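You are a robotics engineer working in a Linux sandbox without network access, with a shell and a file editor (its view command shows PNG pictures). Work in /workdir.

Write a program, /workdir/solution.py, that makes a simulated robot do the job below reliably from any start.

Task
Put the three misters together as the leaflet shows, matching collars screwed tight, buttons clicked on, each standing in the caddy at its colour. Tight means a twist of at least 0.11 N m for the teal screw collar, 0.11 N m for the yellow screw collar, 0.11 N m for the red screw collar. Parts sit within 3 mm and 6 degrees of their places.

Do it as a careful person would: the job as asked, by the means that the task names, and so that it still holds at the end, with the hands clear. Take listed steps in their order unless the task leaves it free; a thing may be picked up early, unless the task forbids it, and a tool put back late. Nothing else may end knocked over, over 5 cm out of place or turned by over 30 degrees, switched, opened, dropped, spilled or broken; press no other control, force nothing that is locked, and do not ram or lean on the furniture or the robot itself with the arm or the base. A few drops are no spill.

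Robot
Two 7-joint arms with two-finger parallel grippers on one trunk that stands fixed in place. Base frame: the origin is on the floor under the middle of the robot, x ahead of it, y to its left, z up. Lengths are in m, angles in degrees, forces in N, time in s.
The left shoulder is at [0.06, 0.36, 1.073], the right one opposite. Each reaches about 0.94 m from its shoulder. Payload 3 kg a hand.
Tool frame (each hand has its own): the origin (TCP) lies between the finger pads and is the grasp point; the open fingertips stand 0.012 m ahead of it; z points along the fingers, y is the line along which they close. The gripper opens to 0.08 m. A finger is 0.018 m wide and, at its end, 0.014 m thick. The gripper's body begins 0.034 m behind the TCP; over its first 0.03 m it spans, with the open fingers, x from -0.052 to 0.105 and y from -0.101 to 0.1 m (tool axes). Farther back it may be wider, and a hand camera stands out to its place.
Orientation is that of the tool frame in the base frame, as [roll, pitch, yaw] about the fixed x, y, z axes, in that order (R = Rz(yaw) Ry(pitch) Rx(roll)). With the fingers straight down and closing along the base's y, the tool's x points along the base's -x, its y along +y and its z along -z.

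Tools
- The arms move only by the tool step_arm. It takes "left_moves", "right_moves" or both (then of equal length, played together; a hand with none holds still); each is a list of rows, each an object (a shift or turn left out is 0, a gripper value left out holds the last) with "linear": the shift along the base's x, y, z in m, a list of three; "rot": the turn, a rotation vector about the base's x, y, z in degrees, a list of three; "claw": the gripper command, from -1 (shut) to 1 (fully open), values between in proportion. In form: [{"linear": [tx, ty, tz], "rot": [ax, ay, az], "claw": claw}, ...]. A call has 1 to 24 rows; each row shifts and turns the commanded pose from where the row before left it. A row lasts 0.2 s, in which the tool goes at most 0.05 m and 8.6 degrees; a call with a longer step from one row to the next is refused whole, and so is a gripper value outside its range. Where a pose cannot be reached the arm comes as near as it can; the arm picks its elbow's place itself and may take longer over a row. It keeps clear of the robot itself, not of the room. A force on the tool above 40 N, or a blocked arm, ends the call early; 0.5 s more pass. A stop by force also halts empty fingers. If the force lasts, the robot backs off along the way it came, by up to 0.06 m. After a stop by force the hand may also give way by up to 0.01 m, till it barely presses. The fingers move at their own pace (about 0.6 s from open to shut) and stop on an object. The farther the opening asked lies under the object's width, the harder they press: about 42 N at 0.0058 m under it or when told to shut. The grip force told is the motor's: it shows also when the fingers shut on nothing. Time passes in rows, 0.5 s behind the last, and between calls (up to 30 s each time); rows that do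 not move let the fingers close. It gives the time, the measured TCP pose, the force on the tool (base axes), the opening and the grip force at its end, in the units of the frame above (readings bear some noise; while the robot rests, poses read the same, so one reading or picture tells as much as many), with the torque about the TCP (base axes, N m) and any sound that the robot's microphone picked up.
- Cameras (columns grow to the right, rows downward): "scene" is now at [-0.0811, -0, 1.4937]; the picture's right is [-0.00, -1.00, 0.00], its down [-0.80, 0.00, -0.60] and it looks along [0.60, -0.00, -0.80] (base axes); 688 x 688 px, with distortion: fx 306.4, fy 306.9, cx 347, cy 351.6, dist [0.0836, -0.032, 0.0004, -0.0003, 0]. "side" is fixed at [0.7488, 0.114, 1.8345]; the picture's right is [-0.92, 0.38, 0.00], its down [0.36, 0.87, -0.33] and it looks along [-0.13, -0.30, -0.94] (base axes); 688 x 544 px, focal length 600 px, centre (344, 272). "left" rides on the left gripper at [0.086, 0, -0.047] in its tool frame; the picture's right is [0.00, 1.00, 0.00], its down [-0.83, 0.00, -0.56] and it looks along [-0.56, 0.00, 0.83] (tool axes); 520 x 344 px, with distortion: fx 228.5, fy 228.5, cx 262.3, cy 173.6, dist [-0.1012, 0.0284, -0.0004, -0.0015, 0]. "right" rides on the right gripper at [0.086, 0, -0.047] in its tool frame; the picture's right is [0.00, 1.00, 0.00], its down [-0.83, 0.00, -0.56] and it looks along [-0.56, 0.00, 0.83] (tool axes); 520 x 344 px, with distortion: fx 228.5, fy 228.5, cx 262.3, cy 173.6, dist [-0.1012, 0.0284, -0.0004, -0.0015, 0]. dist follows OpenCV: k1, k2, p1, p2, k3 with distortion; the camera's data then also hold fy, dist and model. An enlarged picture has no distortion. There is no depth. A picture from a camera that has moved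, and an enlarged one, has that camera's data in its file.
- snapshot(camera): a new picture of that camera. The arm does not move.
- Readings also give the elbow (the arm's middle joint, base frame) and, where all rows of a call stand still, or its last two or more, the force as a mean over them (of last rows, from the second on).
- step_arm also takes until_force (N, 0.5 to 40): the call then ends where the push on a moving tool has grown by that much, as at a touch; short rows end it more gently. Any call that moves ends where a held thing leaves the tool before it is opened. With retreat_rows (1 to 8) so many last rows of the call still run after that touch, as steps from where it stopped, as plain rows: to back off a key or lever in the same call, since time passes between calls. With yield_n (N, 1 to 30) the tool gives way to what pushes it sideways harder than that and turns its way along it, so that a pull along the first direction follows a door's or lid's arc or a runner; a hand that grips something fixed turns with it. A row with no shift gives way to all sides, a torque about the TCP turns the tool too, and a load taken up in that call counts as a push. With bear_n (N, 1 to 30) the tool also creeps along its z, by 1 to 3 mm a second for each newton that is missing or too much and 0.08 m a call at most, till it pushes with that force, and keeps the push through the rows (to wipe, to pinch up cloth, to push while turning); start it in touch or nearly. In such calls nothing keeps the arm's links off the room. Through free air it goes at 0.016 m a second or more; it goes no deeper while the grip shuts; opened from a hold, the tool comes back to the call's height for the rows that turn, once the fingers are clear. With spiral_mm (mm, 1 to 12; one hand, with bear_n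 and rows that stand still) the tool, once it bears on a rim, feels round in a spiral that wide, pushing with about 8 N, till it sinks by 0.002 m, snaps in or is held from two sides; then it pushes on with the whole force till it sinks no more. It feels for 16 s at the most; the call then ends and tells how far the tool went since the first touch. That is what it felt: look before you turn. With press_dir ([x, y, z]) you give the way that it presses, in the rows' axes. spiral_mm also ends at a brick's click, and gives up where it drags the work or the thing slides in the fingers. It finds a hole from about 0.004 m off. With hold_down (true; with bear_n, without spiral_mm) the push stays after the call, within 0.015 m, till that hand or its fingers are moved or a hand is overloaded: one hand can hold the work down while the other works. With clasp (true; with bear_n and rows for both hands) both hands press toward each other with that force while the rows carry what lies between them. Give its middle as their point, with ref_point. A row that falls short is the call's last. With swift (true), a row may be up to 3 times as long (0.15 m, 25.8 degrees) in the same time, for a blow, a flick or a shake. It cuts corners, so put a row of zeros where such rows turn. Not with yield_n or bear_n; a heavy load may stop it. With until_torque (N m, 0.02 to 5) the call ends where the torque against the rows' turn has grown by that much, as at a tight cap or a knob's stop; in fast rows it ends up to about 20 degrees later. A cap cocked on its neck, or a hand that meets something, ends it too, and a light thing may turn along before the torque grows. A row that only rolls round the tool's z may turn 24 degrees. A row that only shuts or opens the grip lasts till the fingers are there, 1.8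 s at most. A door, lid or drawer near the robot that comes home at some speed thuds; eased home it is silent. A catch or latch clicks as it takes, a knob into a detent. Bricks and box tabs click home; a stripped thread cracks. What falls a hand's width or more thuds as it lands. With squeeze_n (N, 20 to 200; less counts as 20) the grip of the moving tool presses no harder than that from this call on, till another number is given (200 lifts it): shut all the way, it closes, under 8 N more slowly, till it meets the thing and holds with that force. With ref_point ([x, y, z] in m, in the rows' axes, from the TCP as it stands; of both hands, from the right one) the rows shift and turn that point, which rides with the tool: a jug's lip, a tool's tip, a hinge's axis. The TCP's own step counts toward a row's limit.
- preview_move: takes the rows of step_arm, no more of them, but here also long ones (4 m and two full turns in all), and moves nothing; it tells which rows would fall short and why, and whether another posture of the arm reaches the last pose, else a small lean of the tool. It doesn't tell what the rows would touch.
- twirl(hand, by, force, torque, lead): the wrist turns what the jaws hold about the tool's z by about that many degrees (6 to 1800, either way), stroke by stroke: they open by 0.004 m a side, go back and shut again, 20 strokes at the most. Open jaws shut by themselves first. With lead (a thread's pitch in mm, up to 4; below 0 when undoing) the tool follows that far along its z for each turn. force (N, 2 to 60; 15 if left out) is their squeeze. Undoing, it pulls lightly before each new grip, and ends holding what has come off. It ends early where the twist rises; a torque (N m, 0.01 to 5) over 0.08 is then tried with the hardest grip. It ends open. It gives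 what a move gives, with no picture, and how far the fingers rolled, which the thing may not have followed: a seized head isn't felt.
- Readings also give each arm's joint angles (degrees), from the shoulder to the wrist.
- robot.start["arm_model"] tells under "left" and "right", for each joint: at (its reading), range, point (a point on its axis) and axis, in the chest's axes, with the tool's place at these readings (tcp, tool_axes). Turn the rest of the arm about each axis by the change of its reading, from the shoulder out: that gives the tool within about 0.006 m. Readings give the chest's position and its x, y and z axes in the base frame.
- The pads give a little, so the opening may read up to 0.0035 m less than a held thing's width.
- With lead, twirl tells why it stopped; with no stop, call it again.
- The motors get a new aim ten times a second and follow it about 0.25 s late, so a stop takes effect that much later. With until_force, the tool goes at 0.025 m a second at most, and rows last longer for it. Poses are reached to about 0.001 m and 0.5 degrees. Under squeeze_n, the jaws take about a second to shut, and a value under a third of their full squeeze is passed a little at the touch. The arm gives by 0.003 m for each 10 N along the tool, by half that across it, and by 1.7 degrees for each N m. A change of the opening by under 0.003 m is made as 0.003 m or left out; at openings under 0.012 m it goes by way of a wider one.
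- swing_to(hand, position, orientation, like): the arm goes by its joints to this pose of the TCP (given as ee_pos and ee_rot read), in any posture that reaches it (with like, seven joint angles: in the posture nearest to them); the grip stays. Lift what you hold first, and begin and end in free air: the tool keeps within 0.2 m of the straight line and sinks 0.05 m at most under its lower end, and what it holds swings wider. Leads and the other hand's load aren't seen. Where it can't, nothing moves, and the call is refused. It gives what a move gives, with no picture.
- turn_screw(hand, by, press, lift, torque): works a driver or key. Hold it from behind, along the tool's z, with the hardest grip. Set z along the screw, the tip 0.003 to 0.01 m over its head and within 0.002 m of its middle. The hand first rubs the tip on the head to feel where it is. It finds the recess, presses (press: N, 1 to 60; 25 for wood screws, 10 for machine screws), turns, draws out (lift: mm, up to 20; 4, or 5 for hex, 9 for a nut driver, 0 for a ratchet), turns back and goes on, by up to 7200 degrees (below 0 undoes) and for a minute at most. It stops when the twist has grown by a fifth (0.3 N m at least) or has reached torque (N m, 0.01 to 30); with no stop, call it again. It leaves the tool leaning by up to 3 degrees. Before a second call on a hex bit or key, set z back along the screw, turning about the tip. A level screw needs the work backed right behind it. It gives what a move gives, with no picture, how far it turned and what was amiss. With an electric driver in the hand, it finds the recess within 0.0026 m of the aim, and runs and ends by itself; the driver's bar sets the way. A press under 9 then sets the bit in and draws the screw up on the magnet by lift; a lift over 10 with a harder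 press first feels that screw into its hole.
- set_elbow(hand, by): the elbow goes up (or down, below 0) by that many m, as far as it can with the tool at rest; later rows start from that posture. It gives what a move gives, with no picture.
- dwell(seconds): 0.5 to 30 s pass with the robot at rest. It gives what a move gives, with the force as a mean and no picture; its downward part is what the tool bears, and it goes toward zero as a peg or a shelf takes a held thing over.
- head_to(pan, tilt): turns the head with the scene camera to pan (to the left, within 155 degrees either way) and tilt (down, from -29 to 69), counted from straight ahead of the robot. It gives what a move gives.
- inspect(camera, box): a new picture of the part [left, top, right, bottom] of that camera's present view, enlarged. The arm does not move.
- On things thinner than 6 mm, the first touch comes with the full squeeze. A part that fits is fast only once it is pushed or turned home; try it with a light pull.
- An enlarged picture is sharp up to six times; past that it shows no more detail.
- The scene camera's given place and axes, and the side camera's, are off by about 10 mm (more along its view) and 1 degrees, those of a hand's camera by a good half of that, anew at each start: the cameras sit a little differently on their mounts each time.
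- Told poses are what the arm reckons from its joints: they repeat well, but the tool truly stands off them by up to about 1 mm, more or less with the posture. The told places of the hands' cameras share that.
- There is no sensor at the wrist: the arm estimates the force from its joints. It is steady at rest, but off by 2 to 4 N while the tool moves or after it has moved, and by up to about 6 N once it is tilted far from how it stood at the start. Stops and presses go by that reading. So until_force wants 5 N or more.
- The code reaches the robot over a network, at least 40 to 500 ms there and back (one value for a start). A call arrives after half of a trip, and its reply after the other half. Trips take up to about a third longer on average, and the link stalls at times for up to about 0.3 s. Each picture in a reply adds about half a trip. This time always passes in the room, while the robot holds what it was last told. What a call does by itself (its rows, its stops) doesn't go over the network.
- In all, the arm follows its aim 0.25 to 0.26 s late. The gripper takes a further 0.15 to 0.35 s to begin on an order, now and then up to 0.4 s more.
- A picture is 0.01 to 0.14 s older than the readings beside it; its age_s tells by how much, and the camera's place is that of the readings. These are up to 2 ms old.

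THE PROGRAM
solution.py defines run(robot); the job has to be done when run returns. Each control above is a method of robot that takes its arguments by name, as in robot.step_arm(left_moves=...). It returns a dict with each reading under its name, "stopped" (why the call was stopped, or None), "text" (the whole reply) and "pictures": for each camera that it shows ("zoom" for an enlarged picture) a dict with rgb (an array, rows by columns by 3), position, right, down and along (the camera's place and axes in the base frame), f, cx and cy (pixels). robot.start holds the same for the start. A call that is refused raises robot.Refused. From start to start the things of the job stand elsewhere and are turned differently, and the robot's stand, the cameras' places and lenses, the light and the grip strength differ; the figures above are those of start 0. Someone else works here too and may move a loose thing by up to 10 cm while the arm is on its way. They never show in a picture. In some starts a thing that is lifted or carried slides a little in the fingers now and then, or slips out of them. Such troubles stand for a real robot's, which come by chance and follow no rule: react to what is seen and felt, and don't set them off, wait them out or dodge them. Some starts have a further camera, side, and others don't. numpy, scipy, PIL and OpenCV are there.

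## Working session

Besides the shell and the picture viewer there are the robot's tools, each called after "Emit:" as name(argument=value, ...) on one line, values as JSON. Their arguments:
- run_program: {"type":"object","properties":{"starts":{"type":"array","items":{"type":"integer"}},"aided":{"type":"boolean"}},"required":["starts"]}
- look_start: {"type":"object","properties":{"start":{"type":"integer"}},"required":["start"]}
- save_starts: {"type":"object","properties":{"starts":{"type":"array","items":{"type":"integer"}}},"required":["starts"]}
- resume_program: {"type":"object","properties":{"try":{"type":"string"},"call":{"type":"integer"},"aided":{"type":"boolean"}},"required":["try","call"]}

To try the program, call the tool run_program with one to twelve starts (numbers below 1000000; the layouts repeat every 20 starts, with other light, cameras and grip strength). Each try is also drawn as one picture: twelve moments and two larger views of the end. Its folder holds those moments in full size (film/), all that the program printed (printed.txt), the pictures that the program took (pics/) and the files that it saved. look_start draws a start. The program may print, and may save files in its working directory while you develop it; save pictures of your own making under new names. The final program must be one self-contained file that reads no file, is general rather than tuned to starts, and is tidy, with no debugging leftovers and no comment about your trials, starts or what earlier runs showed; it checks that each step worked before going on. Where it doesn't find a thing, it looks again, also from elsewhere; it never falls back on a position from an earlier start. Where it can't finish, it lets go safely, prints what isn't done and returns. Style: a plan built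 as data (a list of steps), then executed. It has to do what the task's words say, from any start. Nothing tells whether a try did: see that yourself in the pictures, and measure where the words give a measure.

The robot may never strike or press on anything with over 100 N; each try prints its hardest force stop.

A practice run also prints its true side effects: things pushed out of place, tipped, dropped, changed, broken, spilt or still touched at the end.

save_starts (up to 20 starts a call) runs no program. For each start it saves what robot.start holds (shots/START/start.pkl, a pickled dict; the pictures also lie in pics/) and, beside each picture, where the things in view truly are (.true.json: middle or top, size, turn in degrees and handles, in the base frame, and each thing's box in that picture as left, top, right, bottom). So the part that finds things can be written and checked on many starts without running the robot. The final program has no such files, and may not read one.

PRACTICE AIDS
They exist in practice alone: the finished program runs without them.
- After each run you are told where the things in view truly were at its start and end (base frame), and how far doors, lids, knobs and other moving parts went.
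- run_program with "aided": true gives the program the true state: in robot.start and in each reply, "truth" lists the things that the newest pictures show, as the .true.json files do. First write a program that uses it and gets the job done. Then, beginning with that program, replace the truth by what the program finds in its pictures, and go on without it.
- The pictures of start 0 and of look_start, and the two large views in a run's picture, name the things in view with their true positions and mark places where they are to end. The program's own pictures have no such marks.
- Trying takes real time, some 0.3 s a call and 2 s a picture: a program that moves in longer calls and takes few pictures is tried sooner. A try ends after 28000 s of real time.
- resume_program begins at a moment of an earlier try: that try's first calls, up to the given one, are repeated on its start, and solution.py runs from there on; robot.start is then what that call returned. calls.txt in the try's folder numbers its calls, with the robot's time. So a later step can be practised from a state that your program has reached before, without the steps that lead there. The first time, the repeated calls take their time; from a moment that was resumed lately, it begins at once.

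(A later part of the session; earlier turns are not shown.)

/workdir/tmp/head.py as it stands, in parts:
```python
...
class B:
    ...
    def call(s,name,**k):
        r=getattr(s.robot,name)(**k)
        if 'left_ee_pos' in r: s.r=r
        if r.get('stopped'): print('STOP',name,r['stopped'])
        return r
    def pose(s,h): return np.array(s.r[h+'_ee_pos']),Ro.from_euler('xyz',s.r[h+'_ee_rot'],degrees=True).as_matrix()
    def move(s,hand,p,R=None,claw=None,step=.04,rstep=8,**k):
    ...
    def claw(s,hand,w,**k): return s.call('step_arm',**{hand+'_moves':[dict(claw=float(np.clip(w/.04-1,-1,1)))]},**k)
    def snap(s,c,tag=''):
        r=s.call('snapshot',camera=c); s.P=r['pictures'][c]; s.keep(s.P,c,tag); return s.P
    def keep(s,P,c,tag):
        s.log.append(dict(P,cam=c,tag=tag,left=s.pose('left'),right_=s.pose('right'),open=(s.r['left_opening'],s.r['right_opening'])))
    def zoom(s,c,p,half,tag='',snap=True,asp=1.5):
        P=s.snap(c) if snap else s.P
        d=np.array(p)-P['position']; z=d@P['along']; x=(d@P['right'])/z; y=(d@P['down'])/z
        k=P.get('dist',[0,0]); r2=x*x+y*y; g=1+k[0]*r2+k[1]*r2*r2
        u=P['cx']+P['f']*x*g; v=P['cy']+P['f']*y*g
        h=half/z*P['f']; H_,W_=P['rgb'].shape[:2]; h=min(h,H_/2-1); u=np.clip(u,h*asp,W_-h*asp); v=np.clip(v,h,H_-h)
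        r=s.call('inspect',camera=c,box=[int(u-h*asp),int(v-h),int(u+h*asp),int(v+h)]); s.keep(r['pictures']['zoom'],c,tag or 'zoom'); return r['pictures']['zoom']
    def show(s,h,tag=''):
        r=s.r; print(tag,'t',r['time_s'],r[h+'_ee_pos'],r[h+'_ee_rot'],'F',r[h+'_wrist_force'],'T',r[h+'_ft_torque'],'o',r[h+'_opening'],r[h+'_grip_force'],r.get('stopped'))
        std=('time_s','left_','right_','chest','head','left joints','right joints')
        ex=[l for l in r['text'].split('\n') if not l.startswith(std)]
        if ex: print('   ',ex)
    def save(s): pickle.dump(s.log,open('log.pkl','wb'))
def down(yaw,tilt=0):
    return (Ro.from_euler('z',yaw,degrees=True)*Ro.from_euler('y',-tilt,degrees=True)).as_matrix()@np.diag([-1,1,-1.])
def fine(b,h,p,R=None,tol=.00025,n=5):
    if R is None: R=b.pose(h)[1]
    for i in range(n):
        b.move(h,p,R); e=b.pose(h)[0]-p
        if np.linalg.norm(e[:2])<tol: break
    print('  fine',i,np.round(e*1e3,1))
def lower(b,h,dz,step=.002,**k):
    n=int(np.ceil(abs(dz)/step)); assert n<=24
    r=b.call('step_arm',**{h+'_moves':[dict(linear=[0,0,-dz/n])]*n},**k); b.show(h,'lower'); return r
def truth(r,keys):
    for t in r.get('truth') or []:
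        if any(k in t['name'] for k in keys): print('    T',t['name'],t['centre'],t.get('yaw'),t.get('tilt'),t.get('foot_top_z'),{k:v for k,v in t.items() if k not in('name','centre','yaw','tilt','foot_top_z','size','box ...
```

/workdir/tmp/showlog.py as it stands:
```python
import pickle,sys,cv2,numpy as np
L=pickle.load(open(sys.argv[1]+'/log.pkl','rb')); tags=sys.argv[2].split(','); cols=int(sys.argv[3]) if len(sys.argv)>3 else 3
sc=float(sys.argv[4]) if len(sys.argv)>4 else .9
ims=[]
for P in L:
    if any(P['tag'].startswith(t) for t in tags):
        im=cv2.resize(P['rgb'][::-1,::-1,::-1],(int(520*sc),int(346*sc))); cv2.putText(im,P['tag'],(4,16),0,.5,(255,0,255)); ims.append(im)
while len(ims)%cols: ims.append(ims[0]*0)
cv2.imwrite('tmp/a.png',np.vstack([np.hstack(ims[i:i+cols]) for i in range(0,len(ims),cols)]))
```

Emit:
resume_program(try="012_start0", call=234, aided=true)

```text
start 0: the program ran to its end; ended at 1065 s after 801 calls; force stops 0; side effects: ms teal is still touched; ms teal collar is still touched; picture: runs/014_start0/film.png
truly, at the start (base frame, m): wooden caddy middle [0.599, 0.058, 0.816], turned -54.0 degrees; teal mister bottle middle [0.613, -0.099, 0.849], turned 159.0 degrees; spray pump middle [0.456, 0.138, 0.867], turned -45.0 degrees; yellow mister bottle middle [0.708, -0.079, 0.849], turned 116.0 degrees; spray pump middle [0.488, 0.17, 0.867], turned -45.0 degrees; red mister bottle middle [0.639, -0.196, 0.849], turned 98.0 degrees; spray pump middle [0.52, 0.202, 0.867], turned -45.0 degrees; teal screw collar middle [0.762, -0.031, 0.808], turned -20.0 degrees; spray button middle [0.521, -0.072, 0.807], turned -177.0 degrees; yellow screw collar middle [0.728, -0.299, 0.808], turned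 -101.0 degrees; spray button middle [0.444, 0.037, 0.807], turned 100.0 degrees; red screw collar middle [0.81, -0.081, 0.808], turned -57.0 degrees; spray button middle [0.582, -0.047, 0.807], turned -78.0 degrees; drying stand middle [0.488, 0.17, 0.85], turned 45.0 degrees; pail's wire loop middle [0.645, 0.352, 0.898], turned to -0.0 degrees (shut 0.0, open 85.0); wide wash brush middle [0.672, 0.467, 0.901], turned -55.0 degrees
truly, at the end (base frame, m): wooden caddy middle [0.603, 0.063, 0.816], turned -54.0 degrees; teal mister bottle middle [0.55, -0.05, 1.095], turned -25.0 degrees; spray pump middle [0.55, -0.05, 1.111], turned 66.0 degrees; yellow mister bottle middle [0.609, 0.068, 0.857], turned 115.0 degrees; spray pump middle [0.488, 0.17, 0.867], turned -45.0 degrees; red mister bottle middle [0.647, 0.014, 0.857], turned 97.0 degrees; spray pump middle [0.52, 0.202, 0.867], turned -45.0 degrees; teal screw collar middle [0.55, -0.05, 1.141], turned -138.0 degrees; spray button middle [0.521, -0.072, 0.807], turned -177.0 degrees; yellow screw collar middle [0.728, -0.299, 0.808], turned -101.0 degrees; spray button middle [0.444, 0.037, 0.807], turned 100.0 degrees; red screw collar middle [0.81, -0.081, 0.808], turned -57.0 degrees; spray button middle [0.582, -0.047, 0.807], turned -78.0 degrees; drying stand middle [0.488, 0.17, 0.85], turned 45.0 degrees
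truly, parts that move: pail's wire loop turns from 0 (shut) to 85 (open) degrees: -0 at the start, -0 to -0 on the way, -0 at the end
-1.6] T [0.33, 0.07, -0.26] o 0.0275 41.9 None
0 -152.2 Tz 0.008  left 0.053 rel 263.8 [-2.8, -2.3, -0.3] []
1 -155.0 Tz 0.104  left -0.133 rel 261.8 [-3.1, -1.3, 0.0] []
2 -157.8 Tz 0.259  left -0.146 rel 259.6 [-4.2, -0.3, 0.5] []
3 -160.8 Tz 0.173  left -0.162 rel 257.7 [-3.3, 0.0, 1.2] []
4 -163.8 Tz 0.162  left -0.137 rel 256.4 [-4.4, -0.5, 0.5] []
5 -167.2 Tz 0.236  left 0.015 rel 255.3 [-3.9, -0.4, 0.6] []
6 -170.0 Tz 0.182  left 0.059 rel 254.8 [-4.2, -0.6, 0.7] []
7 -173.0 Tz 0.322  left 0.003 rel 254.6 [-3.0, -1.2, 0.6] []
8 -175.9 Tz 0.376  left -0.092 rel 253.3 [-3.6, -1.5, 0.4] []
9 -178.9 Tz 0.305  left -0.111 rel 252.6 [-3.1, -2.0, 0.8] []
10 177.9 Tz 0.158  left -0.114 rel 252.1 [-2.6, -2.1, 0.5] []
11 175.3 Tz 0.102  left -0.073 rel 252.0 [-4.8, -1.2, 1.3] []
12 172.0 Tz 0.247  left -0.173 rel 252.0 [-3.2, -1.3, 0.6] []
13 168.7 Tz 0.107  left -0.135 rel 252.0 [-1.2, -0.8, -0.6] []
14 165.3 Tz 0.053  left -0.001 rel 252.0 [0.8, -0.5, 1.0] []
15 162.4 Tz 0.014  left 0.096 rel 252.0 [-0.4, -1.3, 0.6] []
16 159.4 Tz -0.061  left -0.033 rel 252.0 [-0.1, 0.3, -0.2] []
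17 156.3 Tz -0.152  left 0.206 rel 252.0 [-0.3, 0.6, 0.2] []
18 153.2 Tz 0.061  left 0.032 rel 251.9 [-0.4, 1.3, 0.1] []
19 150.2 Tz 0.163  left -0.137 rel 251.9 [-0.2, 0.8, 0.4] []
20 147.1 Tz 0.262  left -0.298 rel 250.9 [0.6, -0.1, -0.4] []
21 144.0 Tz 0.422  left -0.173 rel 249.7 [1.5, -0.5, -0.1] []
22 141.2 Tz 0.274  left -0.196 rel 249.0 [0.8, -0.7, 0.0] []
23 138.2 Tz 0.298  left -0.180 rel 248.0 [-0.8, -1.4, 0.1] []
24 135.3 Tz 0.151  left -0.157 rel 248.0 [-0.4, -2.2, 0.4] []
25 132.4 Tz 0.049  left -0.024 rel 248.5 [1.1, -1.1, 2.4] []
26 129.1 Tz 0.070  left 0.011 rel 249.0 [-0.1, 1.0, 0.6] []
27 126.3 Tz -0.046  left 0.023 rel 249.0 [1.2, 0.1, 0.8] []
28 123.2 Tz -0.108  left 0.091 rel 249.0 [1.3, -0.9, 0.7] []
29 120.3 Tz -0.100  left 0.209 rel 248.7 [1.7, -1.9, -0.4] []
30 117.2 Tz -0.035  left 0.074 rel 248.2 [2.1, -1.4, 0.7] []
31 114.2 Tz 0.264  left -0.244 rel 248.0 [1.5, -1.1, 0.3] []
32 111.3 Tz 0.354  left -0.311 rel 247.8 [2.1, -1.7, 0.7] []
33 108.0 Tz 0.280  left -0.254 rel 246.4 [0.1, -1.5, 0.8] []
34 105.4 Tz 0.240  left -0.203 rel 246.1 [0.5, -0.6, 1.6] []
35 102.2 Tz 0.164  left -0.150 rel 246.0 [0.9, -1.3, 0.9] []
36 99.1 Tz 0.018  left -0.099 rel 246.0 [-0.7, -1.5, 0.6] []
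37 96.4 Tz 0.038  left -0.027 rel 246.2 [-2.4, 0.1, 0.1] []
38 93.4 Tz 0.045  left -0.047 rel 247.0 [-0.7, -0.1, -0.1] []
39 90.0 Tz -0.193  left 0.210 rel 247.0 [1.5, 0.1, 1.0] []
```

```bash
cd /workdir; head -22 runs/014_start0/printed.txt | cut -c1-200
```

```text
air cw Tz -0.189 sd 0.074 Fz 0.6 rel [271. 271. 271. 271. 271. 271. 271.] []
air ccw Tz -0.231 sd 0.109 Fz 0.7 rel [271. 271. 271. 271. 271. 271. 271.] []
  fine 1 [ 0.3 -0.7 -0.1]
cw 30 Tz -0.081 sd 0.080 Fz 29.9 rel [270.5 268.7 267.5 266.9 266.1 265.5 265.1] []
  fine 1 [ 0.6 -0.5  0.8]
released rel 265.0
  fine 1 [ 0.  -0.5  0. ]
cw 30 Tz -0.117 sd 0.081 Fz 29.9 rel [265.3 265.  264.4 264.1 264.2 264.2 264.2] []
  fine 0 [ 0.  -0.1 -0.3]
released rel 264.0
  fine 1 [0.5 0.  0. ]
  fine 2 [ 0.1 -0.1  0.3]
 t 632.0 [0.4989, 0.0902, 1.0743] [-10.8, 89.8, -80.8] F [-5.1, 0.4, 0.2] T [0.1, 0.05, 0.5] o 0.0801 0.0 None
[27.4, -9.0, -11.5, 150.4, 119.1, 67.5, -148.1] [0.0949, 0.3598, 1.398]
  fine 4 [-0.6  0.3  0.2]
 t 640.4 [0.549, -0.0473, 1.0751] [-135.0, 89.9, 155.4] F [-2.7, 0.0, -0.2] T [-0.03, -0.04, 0.43] o 0.0392 41.7 None
 t 640.4 [0.5497, -0.0497, 1.1495] [179.7, 0.1, -150.1] F [-3.0, -1.1, -1.6] T [0.33, 0.07, -0.26] o 0.0275 41.9 None
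0 -152.2 Tz 0.008  left 0.053 rel 263.8 [-2.8, -2.3, -0.3] []
1 -155.0 Tz 0.104  left -0.133 rel 261.8 [-3.1, -1.3, 0.0] []
2 -157.8 Tz 0.259  left -0.146 rel 259.6 [-4.2, -0.3, 0.5] []
3 -160.8 Tz 0.173  left -0.162 rel 257.7 [-3.3, 0.0, 1.2] []
4 -163.8 Tz 0.162  left -0.137 rel 256.4 [-4.4, -0.5, 0.5] []
```

View /workdir/runs/014_start0/film/11_1065s.png

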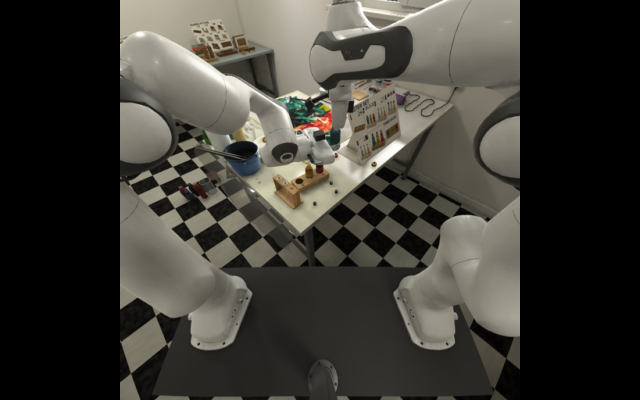

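```bash
cd /workdir; cat tmp/head.py > solution.py; cat >> solution.py <<'E'
def run(robot):
    b=B(robot); h='right'; H=np.array([.568,.117]); R=down(36)
    b.move(h,[*H,.97],down(70)); b.move(h,[*H,.96],R); b.call('dwell',seconds=.5); b.zoom(h,[*H,.915],.025,'stem')
    b.snap('left'); print([t for t in b.r['truth'] if 'leaflet' in t['name']])
    for w in (0,.08):
        b.claw(h,w); b.call('dwell',seconds=.5); r=b.call('inspect',camera=h,box=[210,250,314,320] if w==0 else [120,170,404,344]); b.keep(r['pictures']['zoom'],h,'fingers')
    c=[.52014,-.07199]
    b.move(h,[*c,1.0],R,claw=-.2); b.move(h,[*c,.85],R); b.zoom(h,[*c,.808],.02,'button'); truth(b.r,['button']); fine(b,h,np.r_[c,.814],R,n=3)
    b.claw(h,0,squeeze_n=200); b.show(h,'grip'); b.move(h,[*c,1.0],R,step=.02); b.move(h,[*H,1.0],R); b.move(h,[*H,.965],R); b.call('dwell',seconds=.5)
    b.zoom(h,[*H,.94],.035,'own')
    for d in [(2.2,0),(-2.2,0),(0,2.2),(0,-2.2),(1.3,0),(-1.3,0),(0,1.3),(0,-1.3),(0,0)]:
        fine(b,h,np.r_[H+np.array(d)/1e3,.947],R,n=2); p=b.pose(h)[0]
        r=b.call('step_arm',right_moves=[dict(linear=[0,0,-.001])]*14,until_force=5); print(d,np.round((p[:2]-H)*1e3,1),r[h+'_ee_pos'],r[h+'_wrist_force'],[l for l in r['text'].split('\n') if 'sound' in l.lower() or 'click' in l])
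        if d!=(0,0): b.move(h,[*b.pose(h)[0][:2],.948],R)
    b.zoom('left',[*H,.925],.025,'watch'); truth(b.r,['button'])
    for N in (6,10,14,18,24):
        r=b.call('step_arm',right_moves=[{}]*5,bear_n=N); b.show(h,N); print({k:v for k,v in r.items() if not k.startswith(('left','right','text','pict','truth','chest','head'))})
    b.call('step_arm',right_moves=[{}]*4,bear_n=1); b.show(h); b.claw(h,.035); b.move(h,[*H,.975],R); b.zoom('left',[*H,.925],.025,'watch'); truth(b.r,['button','pump']);b.zoom(h,[*H,.925],.025,'done')
    b.save()
E
sed -i "s/if r.get('stopped'): print('STOP',name,r\['stopped'\])/if r.get('stopped') and 'as was asked' not in r['stopped']: print('STOP',name,r['stopped'])/" solution.py tmp/head.py
```

```text
(no output)
```

Emit:
resume_program(try="012_start0", call=234, aided=true)

```text
start 0: the program ran to its end; ended at 419 s after 71 calls; force stops 0; side effects: none; picture: runs/015_start0/film.png
truly, at the start (base frame, m): wooden caddy middle [0.599, 0.058, 0.816], turned -54.0 degrees; teal mister bottle middle [0.613, -0.099, 0.849], turned 159.0 degrees; spray pump middle [0.456, 0.138, 0.867], turned -45.0 degrees; yellow mister bottle middle [0.708, -0.079, 0.849], turned 116.0 degrees; spray pump middle [0.488, 0.17, 0.867], turned -45.0 degrees; red mister bottle middle [0.639, -0.196, 0.849], turned 98.0 degrees; spray pump middle [0.52, 0.202, 0.867], turned -45.0 degrees; teal screw collar middle [0.762, -0.031, 0.808], turned -20.0 degrees; spray button middle [0.521, -0.072, 0.807], turned -177.0 degrees; yellow screw collar middle [0.728, -0.299, 0.808], turned -101.0 degrees; spray button middle [0.444, 0.037, 0.807], turned 100.0 degrees; red screw collar middle [0.81, -0.081, 0.808], turned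 -57.0 degrees; spray button middle [0.582, -0.047, 0.807], turned -78.0 degrees; drying stand middle [0.488, 0.17, 0.85], turned 45.0 degrees; pail's wire loop middle [0.645, 0.352, 0.898], turned to -0.0 degrees (shut 0.0, open 85.0); wide wash brush middle [0.672, 0.467, 0.901], turned -55.0 degrees
truly, at the end (base frame, m): wooden caddy middle [0.601, 0.062, 0.816], turned -52.0 degrees; teal mister bottle middle [0.568, 0.117, 0.857], turned -99.0 degrees; spray pump middle [0.568, 0.117, 0.874], turned -1.0 degrees; yellow mister bottle middle [0.607, 0.067, 0.857], turned 117.0 degrees; spray pump middle [0.488, 0.17, 0.867], turned -45.0 degrees; red mister bottle middle [0.647, 0.015, 0.857], turned 98.0 degrees; spray pump middle [0.52, 0.202, 0.867], turned -45.0 degrees; teal screw collar middle [0.568, 0.117, 0.903], turned 172.0 degrees; spray button middle [0.568, 0.117, 0.931], turned -176.0 degrees; yellow screw collar middle [0.728, -0.299, 0.808], turned -101.0 degrees; spray button middle [0.444, 0.037, 0.807], turned 100.0 degrees; red screw collar middle [0.81, -0.081, 0.808], turned -57.0 degrees; spray button middle [0.582, -0.047, 0.807], turned -78.0 degrees; pail's wire loop middle [0.645, 0.352, 0.898], turned to -0.0 degrees (shut 0.0, open 85.0); drying stand middle [0.488, 0.17, 0.85], turned 45.0 degrees; wide wash brush middle [0.672, 0.467, 0.901], turned -55.0 degrees
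truly, parts that move: pail's wire loop turns from 0 (shut) to 85 (open) degrees: -0 at the start, -0 to -0 on the way, -0 at the end
047, 0.807] -78.0 0 [0.8, 0.815] {}
  fine 0 [-0.   0.2  0.5]
grip t 353.9 [0.5199, -0.072, 0.8143] [-180.0, -0.4, -144.4] F [1.3, -1.6, 0.5] T [0.16, 0.09, -0.33] o 0.0147 42.2 None
  fine 1 [ 0.4  0.2 -0.3]
(2.2, 0) [2.6 0.2] [0.5712, 0.1177, 0.9451] [1.2, -1.3, 0.9] []
  fine 1 [0.8 0.8 0.2]
(-2.2, 0) [-1.4  0.8] [0.5668, 0.1174, 0.9382] [1.2, -1.6, 0.1] []
  fine 0 [ 0.2 -0.1 -1. ]
(0, 2.2) [0.2 2.1] [0.5686, 0.1194, 0.945] [0.6, -2.6, -0.2] []
  fine 1 [ 0.3 -0.4 -0.6]
(0, -2.2) [ 0.3 -2.6] [0.569, 0.1145, 0.945] [0.8, -1.3, 0.6] []
  fine 1 [ 0.6 -0.4  0. ]
(1.3, 0) [ 1.9 -0.4] [0.5703, 0.1171, 0.9449] [1.4, -0.8, 0.8] []
  fine 0 [0.  0.1 0. ]
(-1.3, 0) [-1.3  0.1] [0.567, 0.1174, 0.9381] [-0.3, -0.9, 1.4] []
  fine 1 [0.4 0.2 0.1]
(0, 1.3) [0.4 1.5] [0.5682, 0.1185, 0.9382] [-0.2, -1.5, 2.1] []
  fine 1 [-0.1 -0.4 -0.3]
(0, -1.3) [-0.1 -1.7] [0.5684, 0.1157, 0.9449] [1.6, -1.0, 1.2] []
  fine 1 [ 0.1 -0.1  0.7]
(0, 0) [ 0.1 -0.1] [0.5682, 0.1172, 0.938] [0.8, -1.1, 1.8] []
    T spray button [0.569, 0.117, 0.932] -176.0 0 [0.924, 0.939] {}
    T spray button [0.444, 0.037, 0.807] 100.0 0 [0.8, 0.815] {}
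    T spray button [0.582, -0.047, 0.807] -78.0 0 [0.8, 0.815] {}
6 t 407.6 [0.5685, 0.1173, 0.9378] [179.6, 0.0, -144.0] F [1.2, -0.2, 6.5] T [0.21, 0.05, -0.28] o 0.0147 41.5 None
{'stopped': None, 'time_s': 407.6}
10 t 409.3 [0.5686, 0.1177, 0.9371] [179.6, 0.0, -144.0] F [0.0, -0.1, 9.4] T [0.15, -0.03, -0.27] o 0.0147 42.2 None
    ['heard: snap']
{'stopped': None, 'time_s': 409.3, 'heard': 'snap'}
14 t 411.0 [0.5685, 0.1178, 0.937] [179.6, 0.2, -144.0] F [-0.9, -0.4, 14.2] T [0.11, -0.03, -0.25] o 0.0147 41.9 None
{'stopped': None, 'time_s': 411.0}
18 t 412.7 [0.5684, 0.118, 0.937] [179.6, 0.4, -144.0] F [-0.5, -0.3, 17.0] T [0.09, 0.0, -0.22] o 0.0147 41.8 None
{'stopped': None, 'time_s': 412.7}
24 t 414.4 [0.5687, 0.1185, 0.9368] [179.6, 0.6, -144.0] F [-2.1, -1.3, 23.9] T [0.07, -0.08, -0.23] o 0.0147 42.2 None
{'stopped': None, 'time_s': 414.4}
 t 415.9 [0.5683, 0.1169, 0.9373] [179.6, 0.0, -144.0] F [2.0, 1.1, 1.2] T [0.09, -0.01, -0.05] o 0.0147 42.1 None
    T spray pump [0.568, 0.117, 0.874] -1.0 0 [0.817, 0.931] {}
    T spray pump [0.488, 0.17, 0.867] -45.0 0 [0.81, 0.924] {}
    T spray pump [0.52, 0.202, 0.867] -45.0 0 [0.81, 0.924] {}
    T spray button [0.568, 0.117, 0.931] -176.0 0 [0.923, 0.938] {}
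    T spray button [0.444, 0.037, 0.807] 100.0 0 [0.8, 0.815] {}
    T spray button [0.582, -0.047, 0.807] -78.0 0 [0.8, 0.815] {}
```

```bash
cd /workdir; head -26 runs/015_start0/printed.txt | grep -v fine | cut -c1-200; python3 tmp/showlog.py runs/015_start0 stem,fingers,own,watch,done 4 0.8
```

```text
[]
    T spray button [0.521, -0.072, 0.807] -177.0 0 [0.8, 0.815] {}
    T spray button [0.444, 0.037, 0.807] 100.0 0 [0.8, 0.815] {}
    T spray button [0.582, -0.047, 0.807] -78.0 0 [0.8, 0.815] {}
grip t 353.9 [0.5199, -0.072, 0.8143] [-180.0, -0.4, -144.4] F [1.3, -1.6, 0.5] T [0.16, 0.09, -0.33] o 0.0147 42.2 None
(2.2, 0) [2.6 0.2] [0.5712, 0.1177, 0.9451] [1.2, -1.3, 0.9] []
(-2.2, 0) [-1.4  0.8] [0.5668, 0.1174, 0.9382] [1.2, -1.6, 0.1] []
(0, 2.2) [0.2 2.1] [0.5686, 0.1194, 0.945] [0.6, -2.6, -0.2] []
(0, -2.2) [ 0.3 -2.6] [0.569, 0.1145, 0.945] [0.8, -1.3, 0.6] []
(1.3, 0) [ 1.9 -0.4] [0.5703, 0.1171, 0.9449] [1.4, -0.8, 0.8] []
(-1.3, 0) [-1.3  0.1] [0.567, 0.1174, 0.9381] [-0.3, -0.9, 1.4] []
(0, 1.3) [0.4 1.5] [0.5682, 0.1185, 0.9382] [-0.2, -1.5, 2.1] []
(0, -1.3) [-0.1 -1.7] [0.5684, 0.1157, 0.9449] [1.6, -1.0, 1.2] []
(0, 0) [ 0.1 -0.1] [0.5682, 0.1172, 0.938] [0.8, -1.1, 1.8] []
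    T spray button [0.569, 0.117, 0.932] -176.0 0 [0.924, 0.939] {}
    T spray button [0.444, 0.037, 0.807] 100.0 0 [0.8, 0.815] {}
```

View /workdir/tmp/a.png

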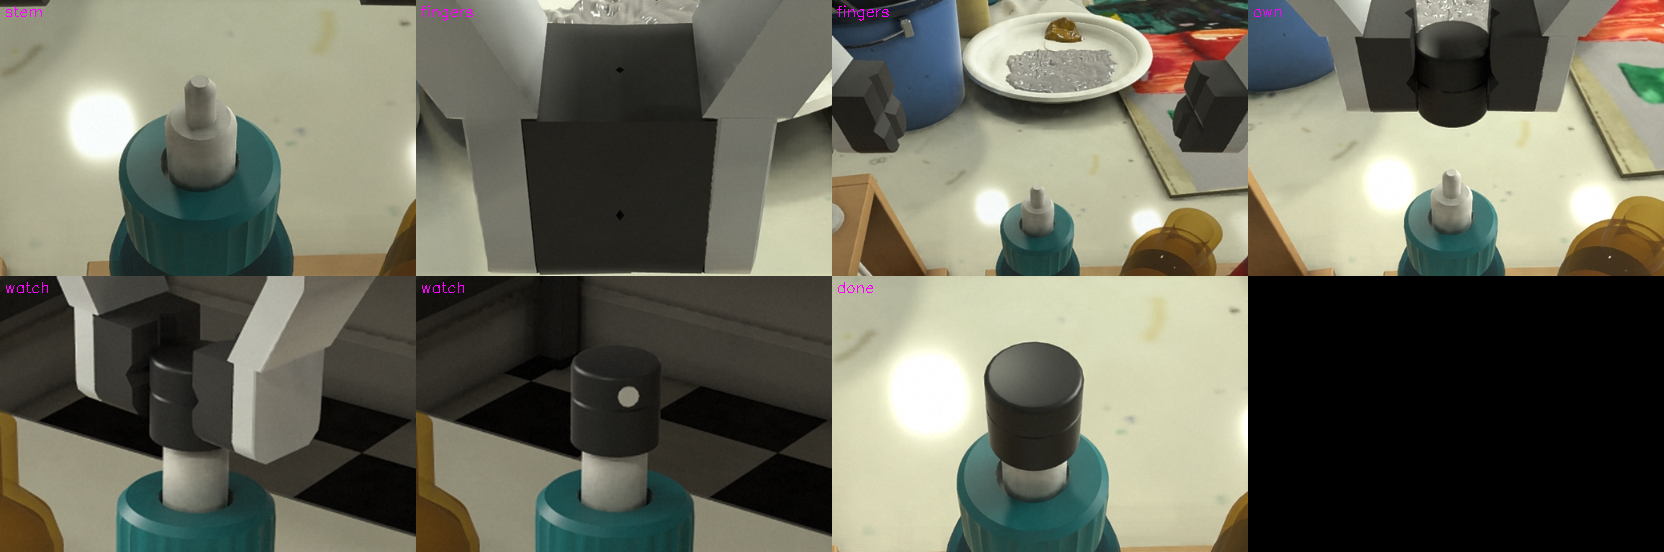

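```bash
cd /workdir; ls; ls tmp runs; cat tmp/head.py; cat tmp/cal.py
```

```text
pics
runs
shots
solution.py
start0
tmp
runs:
002_start0
003_start0
004_start0
005_start0
005_start8
006_start0
007_start0
008_start0
009_start0
010_start0
011_start0
012_start0
013_start0
014_start0
015_start0

tmp:
a.png
b.png
cal.py
dim.py
fing.png
hand.png
head.py
lay.png
lay.py
m1.py
m2.py
mont.py
off.py
plot.py
scene0.png
scene1.png
scene2.png
scene3.png
scene4.png
showlog.py
x0.npy
import numpy as np, pickle
from scipy.spatial.transform import Rotation as Ro
from PIL import Image
class B:
    def __init__(s,robot): s.robot=robot; s.r=robot.start; s.log=[]; s.truth=robot.start.get('truth')
    def call(s,name,**k):
        r=getattr(s.robot,name)(**k)
        if 'left_ee_pos' in r: s.r=r
        if r.get('stopped') and 'as was asked' not in r['stopped']: print('STOP',name,r['stopped'])
        return r
    def pose(s,h): return np.array(s.r[h+'_ee_pos']),Ro.from_euler('xyz',s.r[h+'_ee_rot'],degrees=True).as_matrix()
    def move(s,hand,p,R=None,claw=None,step=.04,rstep=8,**k):
        p0,R0=s.pose(hand)
        if R is None: R=R0
        d=np.array(p)-p0; w=Ro.from_matrix(R@R0.T).as_rotvec(degrees=True)
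        n=int(max(np.linalg.norm(d)/step,np.linalg.norm(w)/rstep))+1
        row=dict(linear=list(d/n),rot=list(w/n))
        if claw is not None: row['claw']=claw
        rows=[row]*n
        while rows:
            r=s.call('step_arm',**{hand+'_moves':rows[:24]},**k); rows=rows[24:]
            if r.get('stopped'): break
        if 'reach' in r['text']: print([l for l in r['text'].split('\n') if 'reach' in l])
        return r
    def claw(s,hand,w,**k): return s.call('step_arm',**{hand+'_moves':[dict(claw=float(np.clip(w/.04-1,-1,1)))]},**k)
    def snap(s,c,tag=''):
        r=s.call('snapshot',camera=c); s.P=r['pictures'][c]; s.keep(s.P,c,tag); return s.P
    def keep(s,P,c,tag):
        s.log.append(dict(P,cam=c,tag=tag,left=s.pose('left'),right_=s.pose('right'),open=(s.r['left_opening'],s.r['right_opening'])))
    def zoom(s,c,p,half,tag='',snap=True,asp=1.5):
        P=s.snap(c) if snap else s.P
        d=np.array(p)-P['position']; z=d@P['along']; x=(d@P['right'])/z; y=(d@P['down'])/z
        k=P.get('dist',[0,0]); r2=x*x+y*y; g=1+k[0]*r2+k[1]*r2*r2
        u=P['cx']+P['f']*x*g; v=P['cy']+P['f']*y*g
        h=half/z*P['f']; H_,W_=P['rgb'].shape[:2]; h=min(h,H_/2-1); u=np.clip(u,h*asp,W_-h*asp); v=np.clip(v,h,H_-h)
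        r=s.call('inspect',camera=c,box=[int(u-h*asp),int(v-h),int(u+h*asp),int(v+h)]); s.keep(r['pictures']['zoom'],c,tag or 'zoom'); return r['pictures']['zoom']
    def show(s,h,tag=''):
        r=s.r; print(tag,'t',r['time_s'],r[h+'_ee_pos'],r[h+'_ee_rot'],'F',r[h+'_wrist_force'],'T',r[h+'_ft_torque'],'o',r[h+'_opening'],r[h+'_grip_force'],r.get('stopped'))
        std=('time_s','left_','right_','chest','head','left joints','right joints')
        ex=[l for l in r['text'].split('\n') if not l.startswith(std)]
        if ex: print('   ',ex)
    def save(s): pickle.dump(s.log,open('log.pkl','wb'))
def down(yaw,tilt=0):
    return (Ro.from_euler('z',yaw,degrees=True)*Ro.from_euler('y',-tilt,degrees=True)).as_matrix()@np.diag([-1,1,-1.])
def fine(b,h,p,R=None,tol=.00025,n=5):
    if R is None: R=b.pose(h)[1]
    for i in range(n):
        b.move(h,p,R); e=b.pose(h)[0]-p
        if np.linalg.norm(e[:2])<tol: break
    print('  fine',i,np.round(e*1e3,1))
def lower(b,h,dz,step=.002,**k):
    n=int(np.ceil(abs(dz)/step)); assert n<=24
    r=b.call('step_arm',**{h+'_moves':[dict(linear=[0,0,-dz/n])]*n},**k); b.show(h,'lower'); return r
def truth(r,keys):
    for t in r.get('truth') or []:
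        if any(k in t['name'] for k in keys): print('    T',t['name'],t['centre'],t.get('yaw'),t.get('tilt'),t.get('foot_top_z'),{k:v for k,v in t.items() if k not in('name','centre','yaw','tilt','foot_top_z','size','box')})
import pickle,numpy as np,cv2,sys,time
from scipy.spatial.transform import Rotation as Ro
from scipy.optimize import least_squares
np.set_printoptions(precision=2,suppress=True,linewidth=200)
A=np.radians(34.23)
M0=np.array([[0,-np.cos(A),-np.sin(A)],[1,0,0],[0,-np.sin(A),np.cos(A)]]); m0=np.array([0.0856,0,-0.047])
def dist(P,x,y):
    k=P.get('dist')
    if k is None: return x,y
    r2=np.minimum(x*x+y*y,4); g=1+k[0]*r2+k[1]*r2*r2
    return x*g+2*k[2]*x*y+k[3]*(r2+2*x*x), y*g+k[2]*(r2+2*y*y)+2*k[3]*x*y
def proj(P,c,C,X):
    d=(X-c)@C; z=np.maximum(d[...,2],1e-3); x,y=dist(P,d[...,0]/z,d[...,1]/z)
    return np.stack([P['cx']+P['f']*x-OFF,P['cy']+P.get('fy',P['f'])*y-OFF],-1)
OFF=0.5
def told(P): return P['position'],np.array([P['right'],P['down'],P['along']]).T
def ortho(P,c,C,z,x0,y0,n,res):
    g=np.stack(np.meshgrid(x0+res*np.arange(n[0]),y0+res*np.arange(n[1]),[z],indexing='ij'),-1)[:,:,0]
    uv=proj(P,c,C,g).astype(np.float32)
    gray=cv2.cvtColor(P['rgb'],cv2.COLOR_RGB2GRAY)
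    ok=np.full(gray.shape,255,np.uint8); ok[240:,60:200]=0; ok[240:,325:465]=0; ok[290:,:200]=0; ok[290:,325:]=0
    m=cv2.remap(ok,uv[...,0],uv[...,1],cv2.INTER_NEAREST)
    d=g-c; m[(-d[...,2]/np.linalg.norm(d,axis=-1))<0.5]=0
    return cv2.remap(gray,uv[...,0],uv[...,1],cv2.INTER_CUBIC),cv2.erode(m,np.ones((15,15),np.uint8),borderValue=0)
def flat(im):
    f=im.astype(np.float32); f=cv2.GaussianBlur(f,(0,0),1.0); m=cv2.GaussianBlur(f,(0,0),8); s=np.sqrt(cv2.GaussianBlur((f-m)**2,(0,0),8))
    return np.clip(128+60*(f-m)/(s+8),0,255).astype(np.uint8)
def tracks(V,cams,planes):
    obs=[];pts=[]
    for z,x0,y0,n,res,mx in planes:
        O=[ortho(P,*c,z,x0,y0,n,res) for P,c in zip(V,cams)]; F=[flat(o[0]) for o in O]
        taken=np.full(n,255,np.uint8)
        for i in range(len(V)):
            k=cv2.goodFeaturesToTrack(O[i][0],mx,0.03,8,mask=O[i][1]&taken,blockSize=7)
            if k is None: continue
            seen=[[(i,q)] for q in k[:,0]]
            for j in range(len(V)):
                if j==i: continue
                lk=dict(winSize=(17,17),maxLevel=2,criteria=(3,30,.005))
                q,s,e=cv2.calcOpticalFlowPyrLK(F[i],F[j],k,None,**lk)
                b,s2,_=cv2.calcOpticalFlowPyrLK(F[j],F[i],q,None,**lk)
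                for a in range(len(k)):
                    u,v=q[a,0]
                    if s[a] and s2[a] and e[a]<10 and np.linalg.norm(b[a]-k[a])<.3 and 0<=v<n[0]-1 and 0<=u<n[1]-1 and O[j][1][int(v),int(u)]: seen[a].append((j,q[a,0]))
            for t in seen:
                if len(t)>=3:
                    for j,q in t:
                        X=np.array([x0+res*q[1],y0+res*q[0],z]); d=(X-cams[j][0])@cams[j][1]
                        obs.append((len(pts),j,*(d/np.linalg.norm(d))))
                    pts.append(z); cv2.circle(taken,tuple(int(a) for a in t[0][1]),6,0,-1)
    return np.array(obs),np.array(pts)
def tri(obs,npt,c,C,w=None):
    pi=obs[:,0].astype(int); vi=obs[:,1].astype(int)
    d=np.einsum('nij,nj->ni',C[vi],obs[:,2:]); Pm=np.eye(3)-d[:,:,None]*d[:,None,:]
    if w is not None: Pm=Pm*w[:,None,None]
    H=np.zeros((npt,3,3)); g=np.zeros((npt,3)); np.add.at(H,pi,Pm); np.add.at(g,pi,np.einsum('nij,nj->ni',Pm,c[vi]))
    X=np.linalg.solve(H+1e-9*np.eye(3),g[...,None])[...,0]
    e=np.einsum('nji,nj->ni',C[vi],X[pi]-c[vi]); e/=np.linalg.norm(e,axis=1,keepdims=True)
    return X,(e-obs[:,2:])*228
def calib(V,src,free=False):
    if src=='cam':
        base=[told(P) for P in V]
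    else:
        T=[P['left'] if P['cam']=='left' else P['right_'] for P in V]
        base=[(p+R@m0,(R@M0 if src=='tcp' else told(P)[1])) for (p,R),P in zip(T,V)]
    c0=np.array([b[0] for b in base]);C0=np.array([b[1] for b in base]); n=len(V)
    def cams(x):
        c=c0+C0@x[:3]*1e-3; C=C0@Ro.from_rotvec(x[3:6],degrees=True).as_matrix()
        if len(x)>6:
            y=x[6:].reshape(n,6); c=c+y[:,:3]*1e-3; C=Ro.from_rotvec(y[:,3:],degrees=True).as_matrix()@C
        return c,C
    x=np.zeros(6)
    for it in range(2):
        c,C=cams(x)
        obs,pts=tracks(V,list(zip(c,C)),[(0.8,.3,-.45,(800,900),.001,150),(0,-.3,-1.1,(600,700),.003,100)])
        w=np.ones(len(obs))
        for k in range(5):
            if free and it==1 and k==3: x=np.r_[x,np.zeros(6*n)]
            def f(x):
                e=tri(obs,len(pts),*cams(x),w)[1]*np.sqrt(w)[:,None]
                return np.r_[e.ravel()/.3,(x[6:].reshape(-1,6)/[.5,.5,.5,.05,.05,.05]).ravel()]
            X,e=tri(obs,len(pts),*cams(x),w); en=np.linalg.norm(e,axis=1); s=max(np.median(en)*1.5,.15)
            w=1/(1+(en/s)**2)**2*(np.abs(X[:,2]-pts)<.05)[obs[:,0].astype(int)]+1e-6
            x=least_squares(f,x,diff_step=None,method='lm').x
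    X,e=tri(obs,len(pts),*cams(x),w); en=np.linalg.norm(e,axis=1)
    zt=X[pts>.5,2]
    print(src,free,'mount',x[:6],'n',len(obs),(pts>.5).sum(),(pts<.5).sum(),'med %.3f'%np.median(en),'zt',np.percentile(zt,[25,50,75])*1000,'zf %.1f'%(np.median(X[pts<.5,2])*1000))
    if free: print(x[6:].reshape(-1,6).T)
    return x
if __name__=='__main__':
  for s in (0,8):
    L=pickle.load(open(f'runs/005_start{s}/log.pkl','rb'))
    for h in ('right','left'):
        V=[P for P in L if P['cam']==h]
        print(s,h)
        for src in ('cam','tcp','mix'):
            t=time.time(); calib(V,src)
        if s==0: calib(V,'cam',True)
        print(np.array([told(P)[0]-(lambda p,R:p+R@m0)(*(P['left'] if h=='left' else P['right_'])) for P in V]).T*1000)
```

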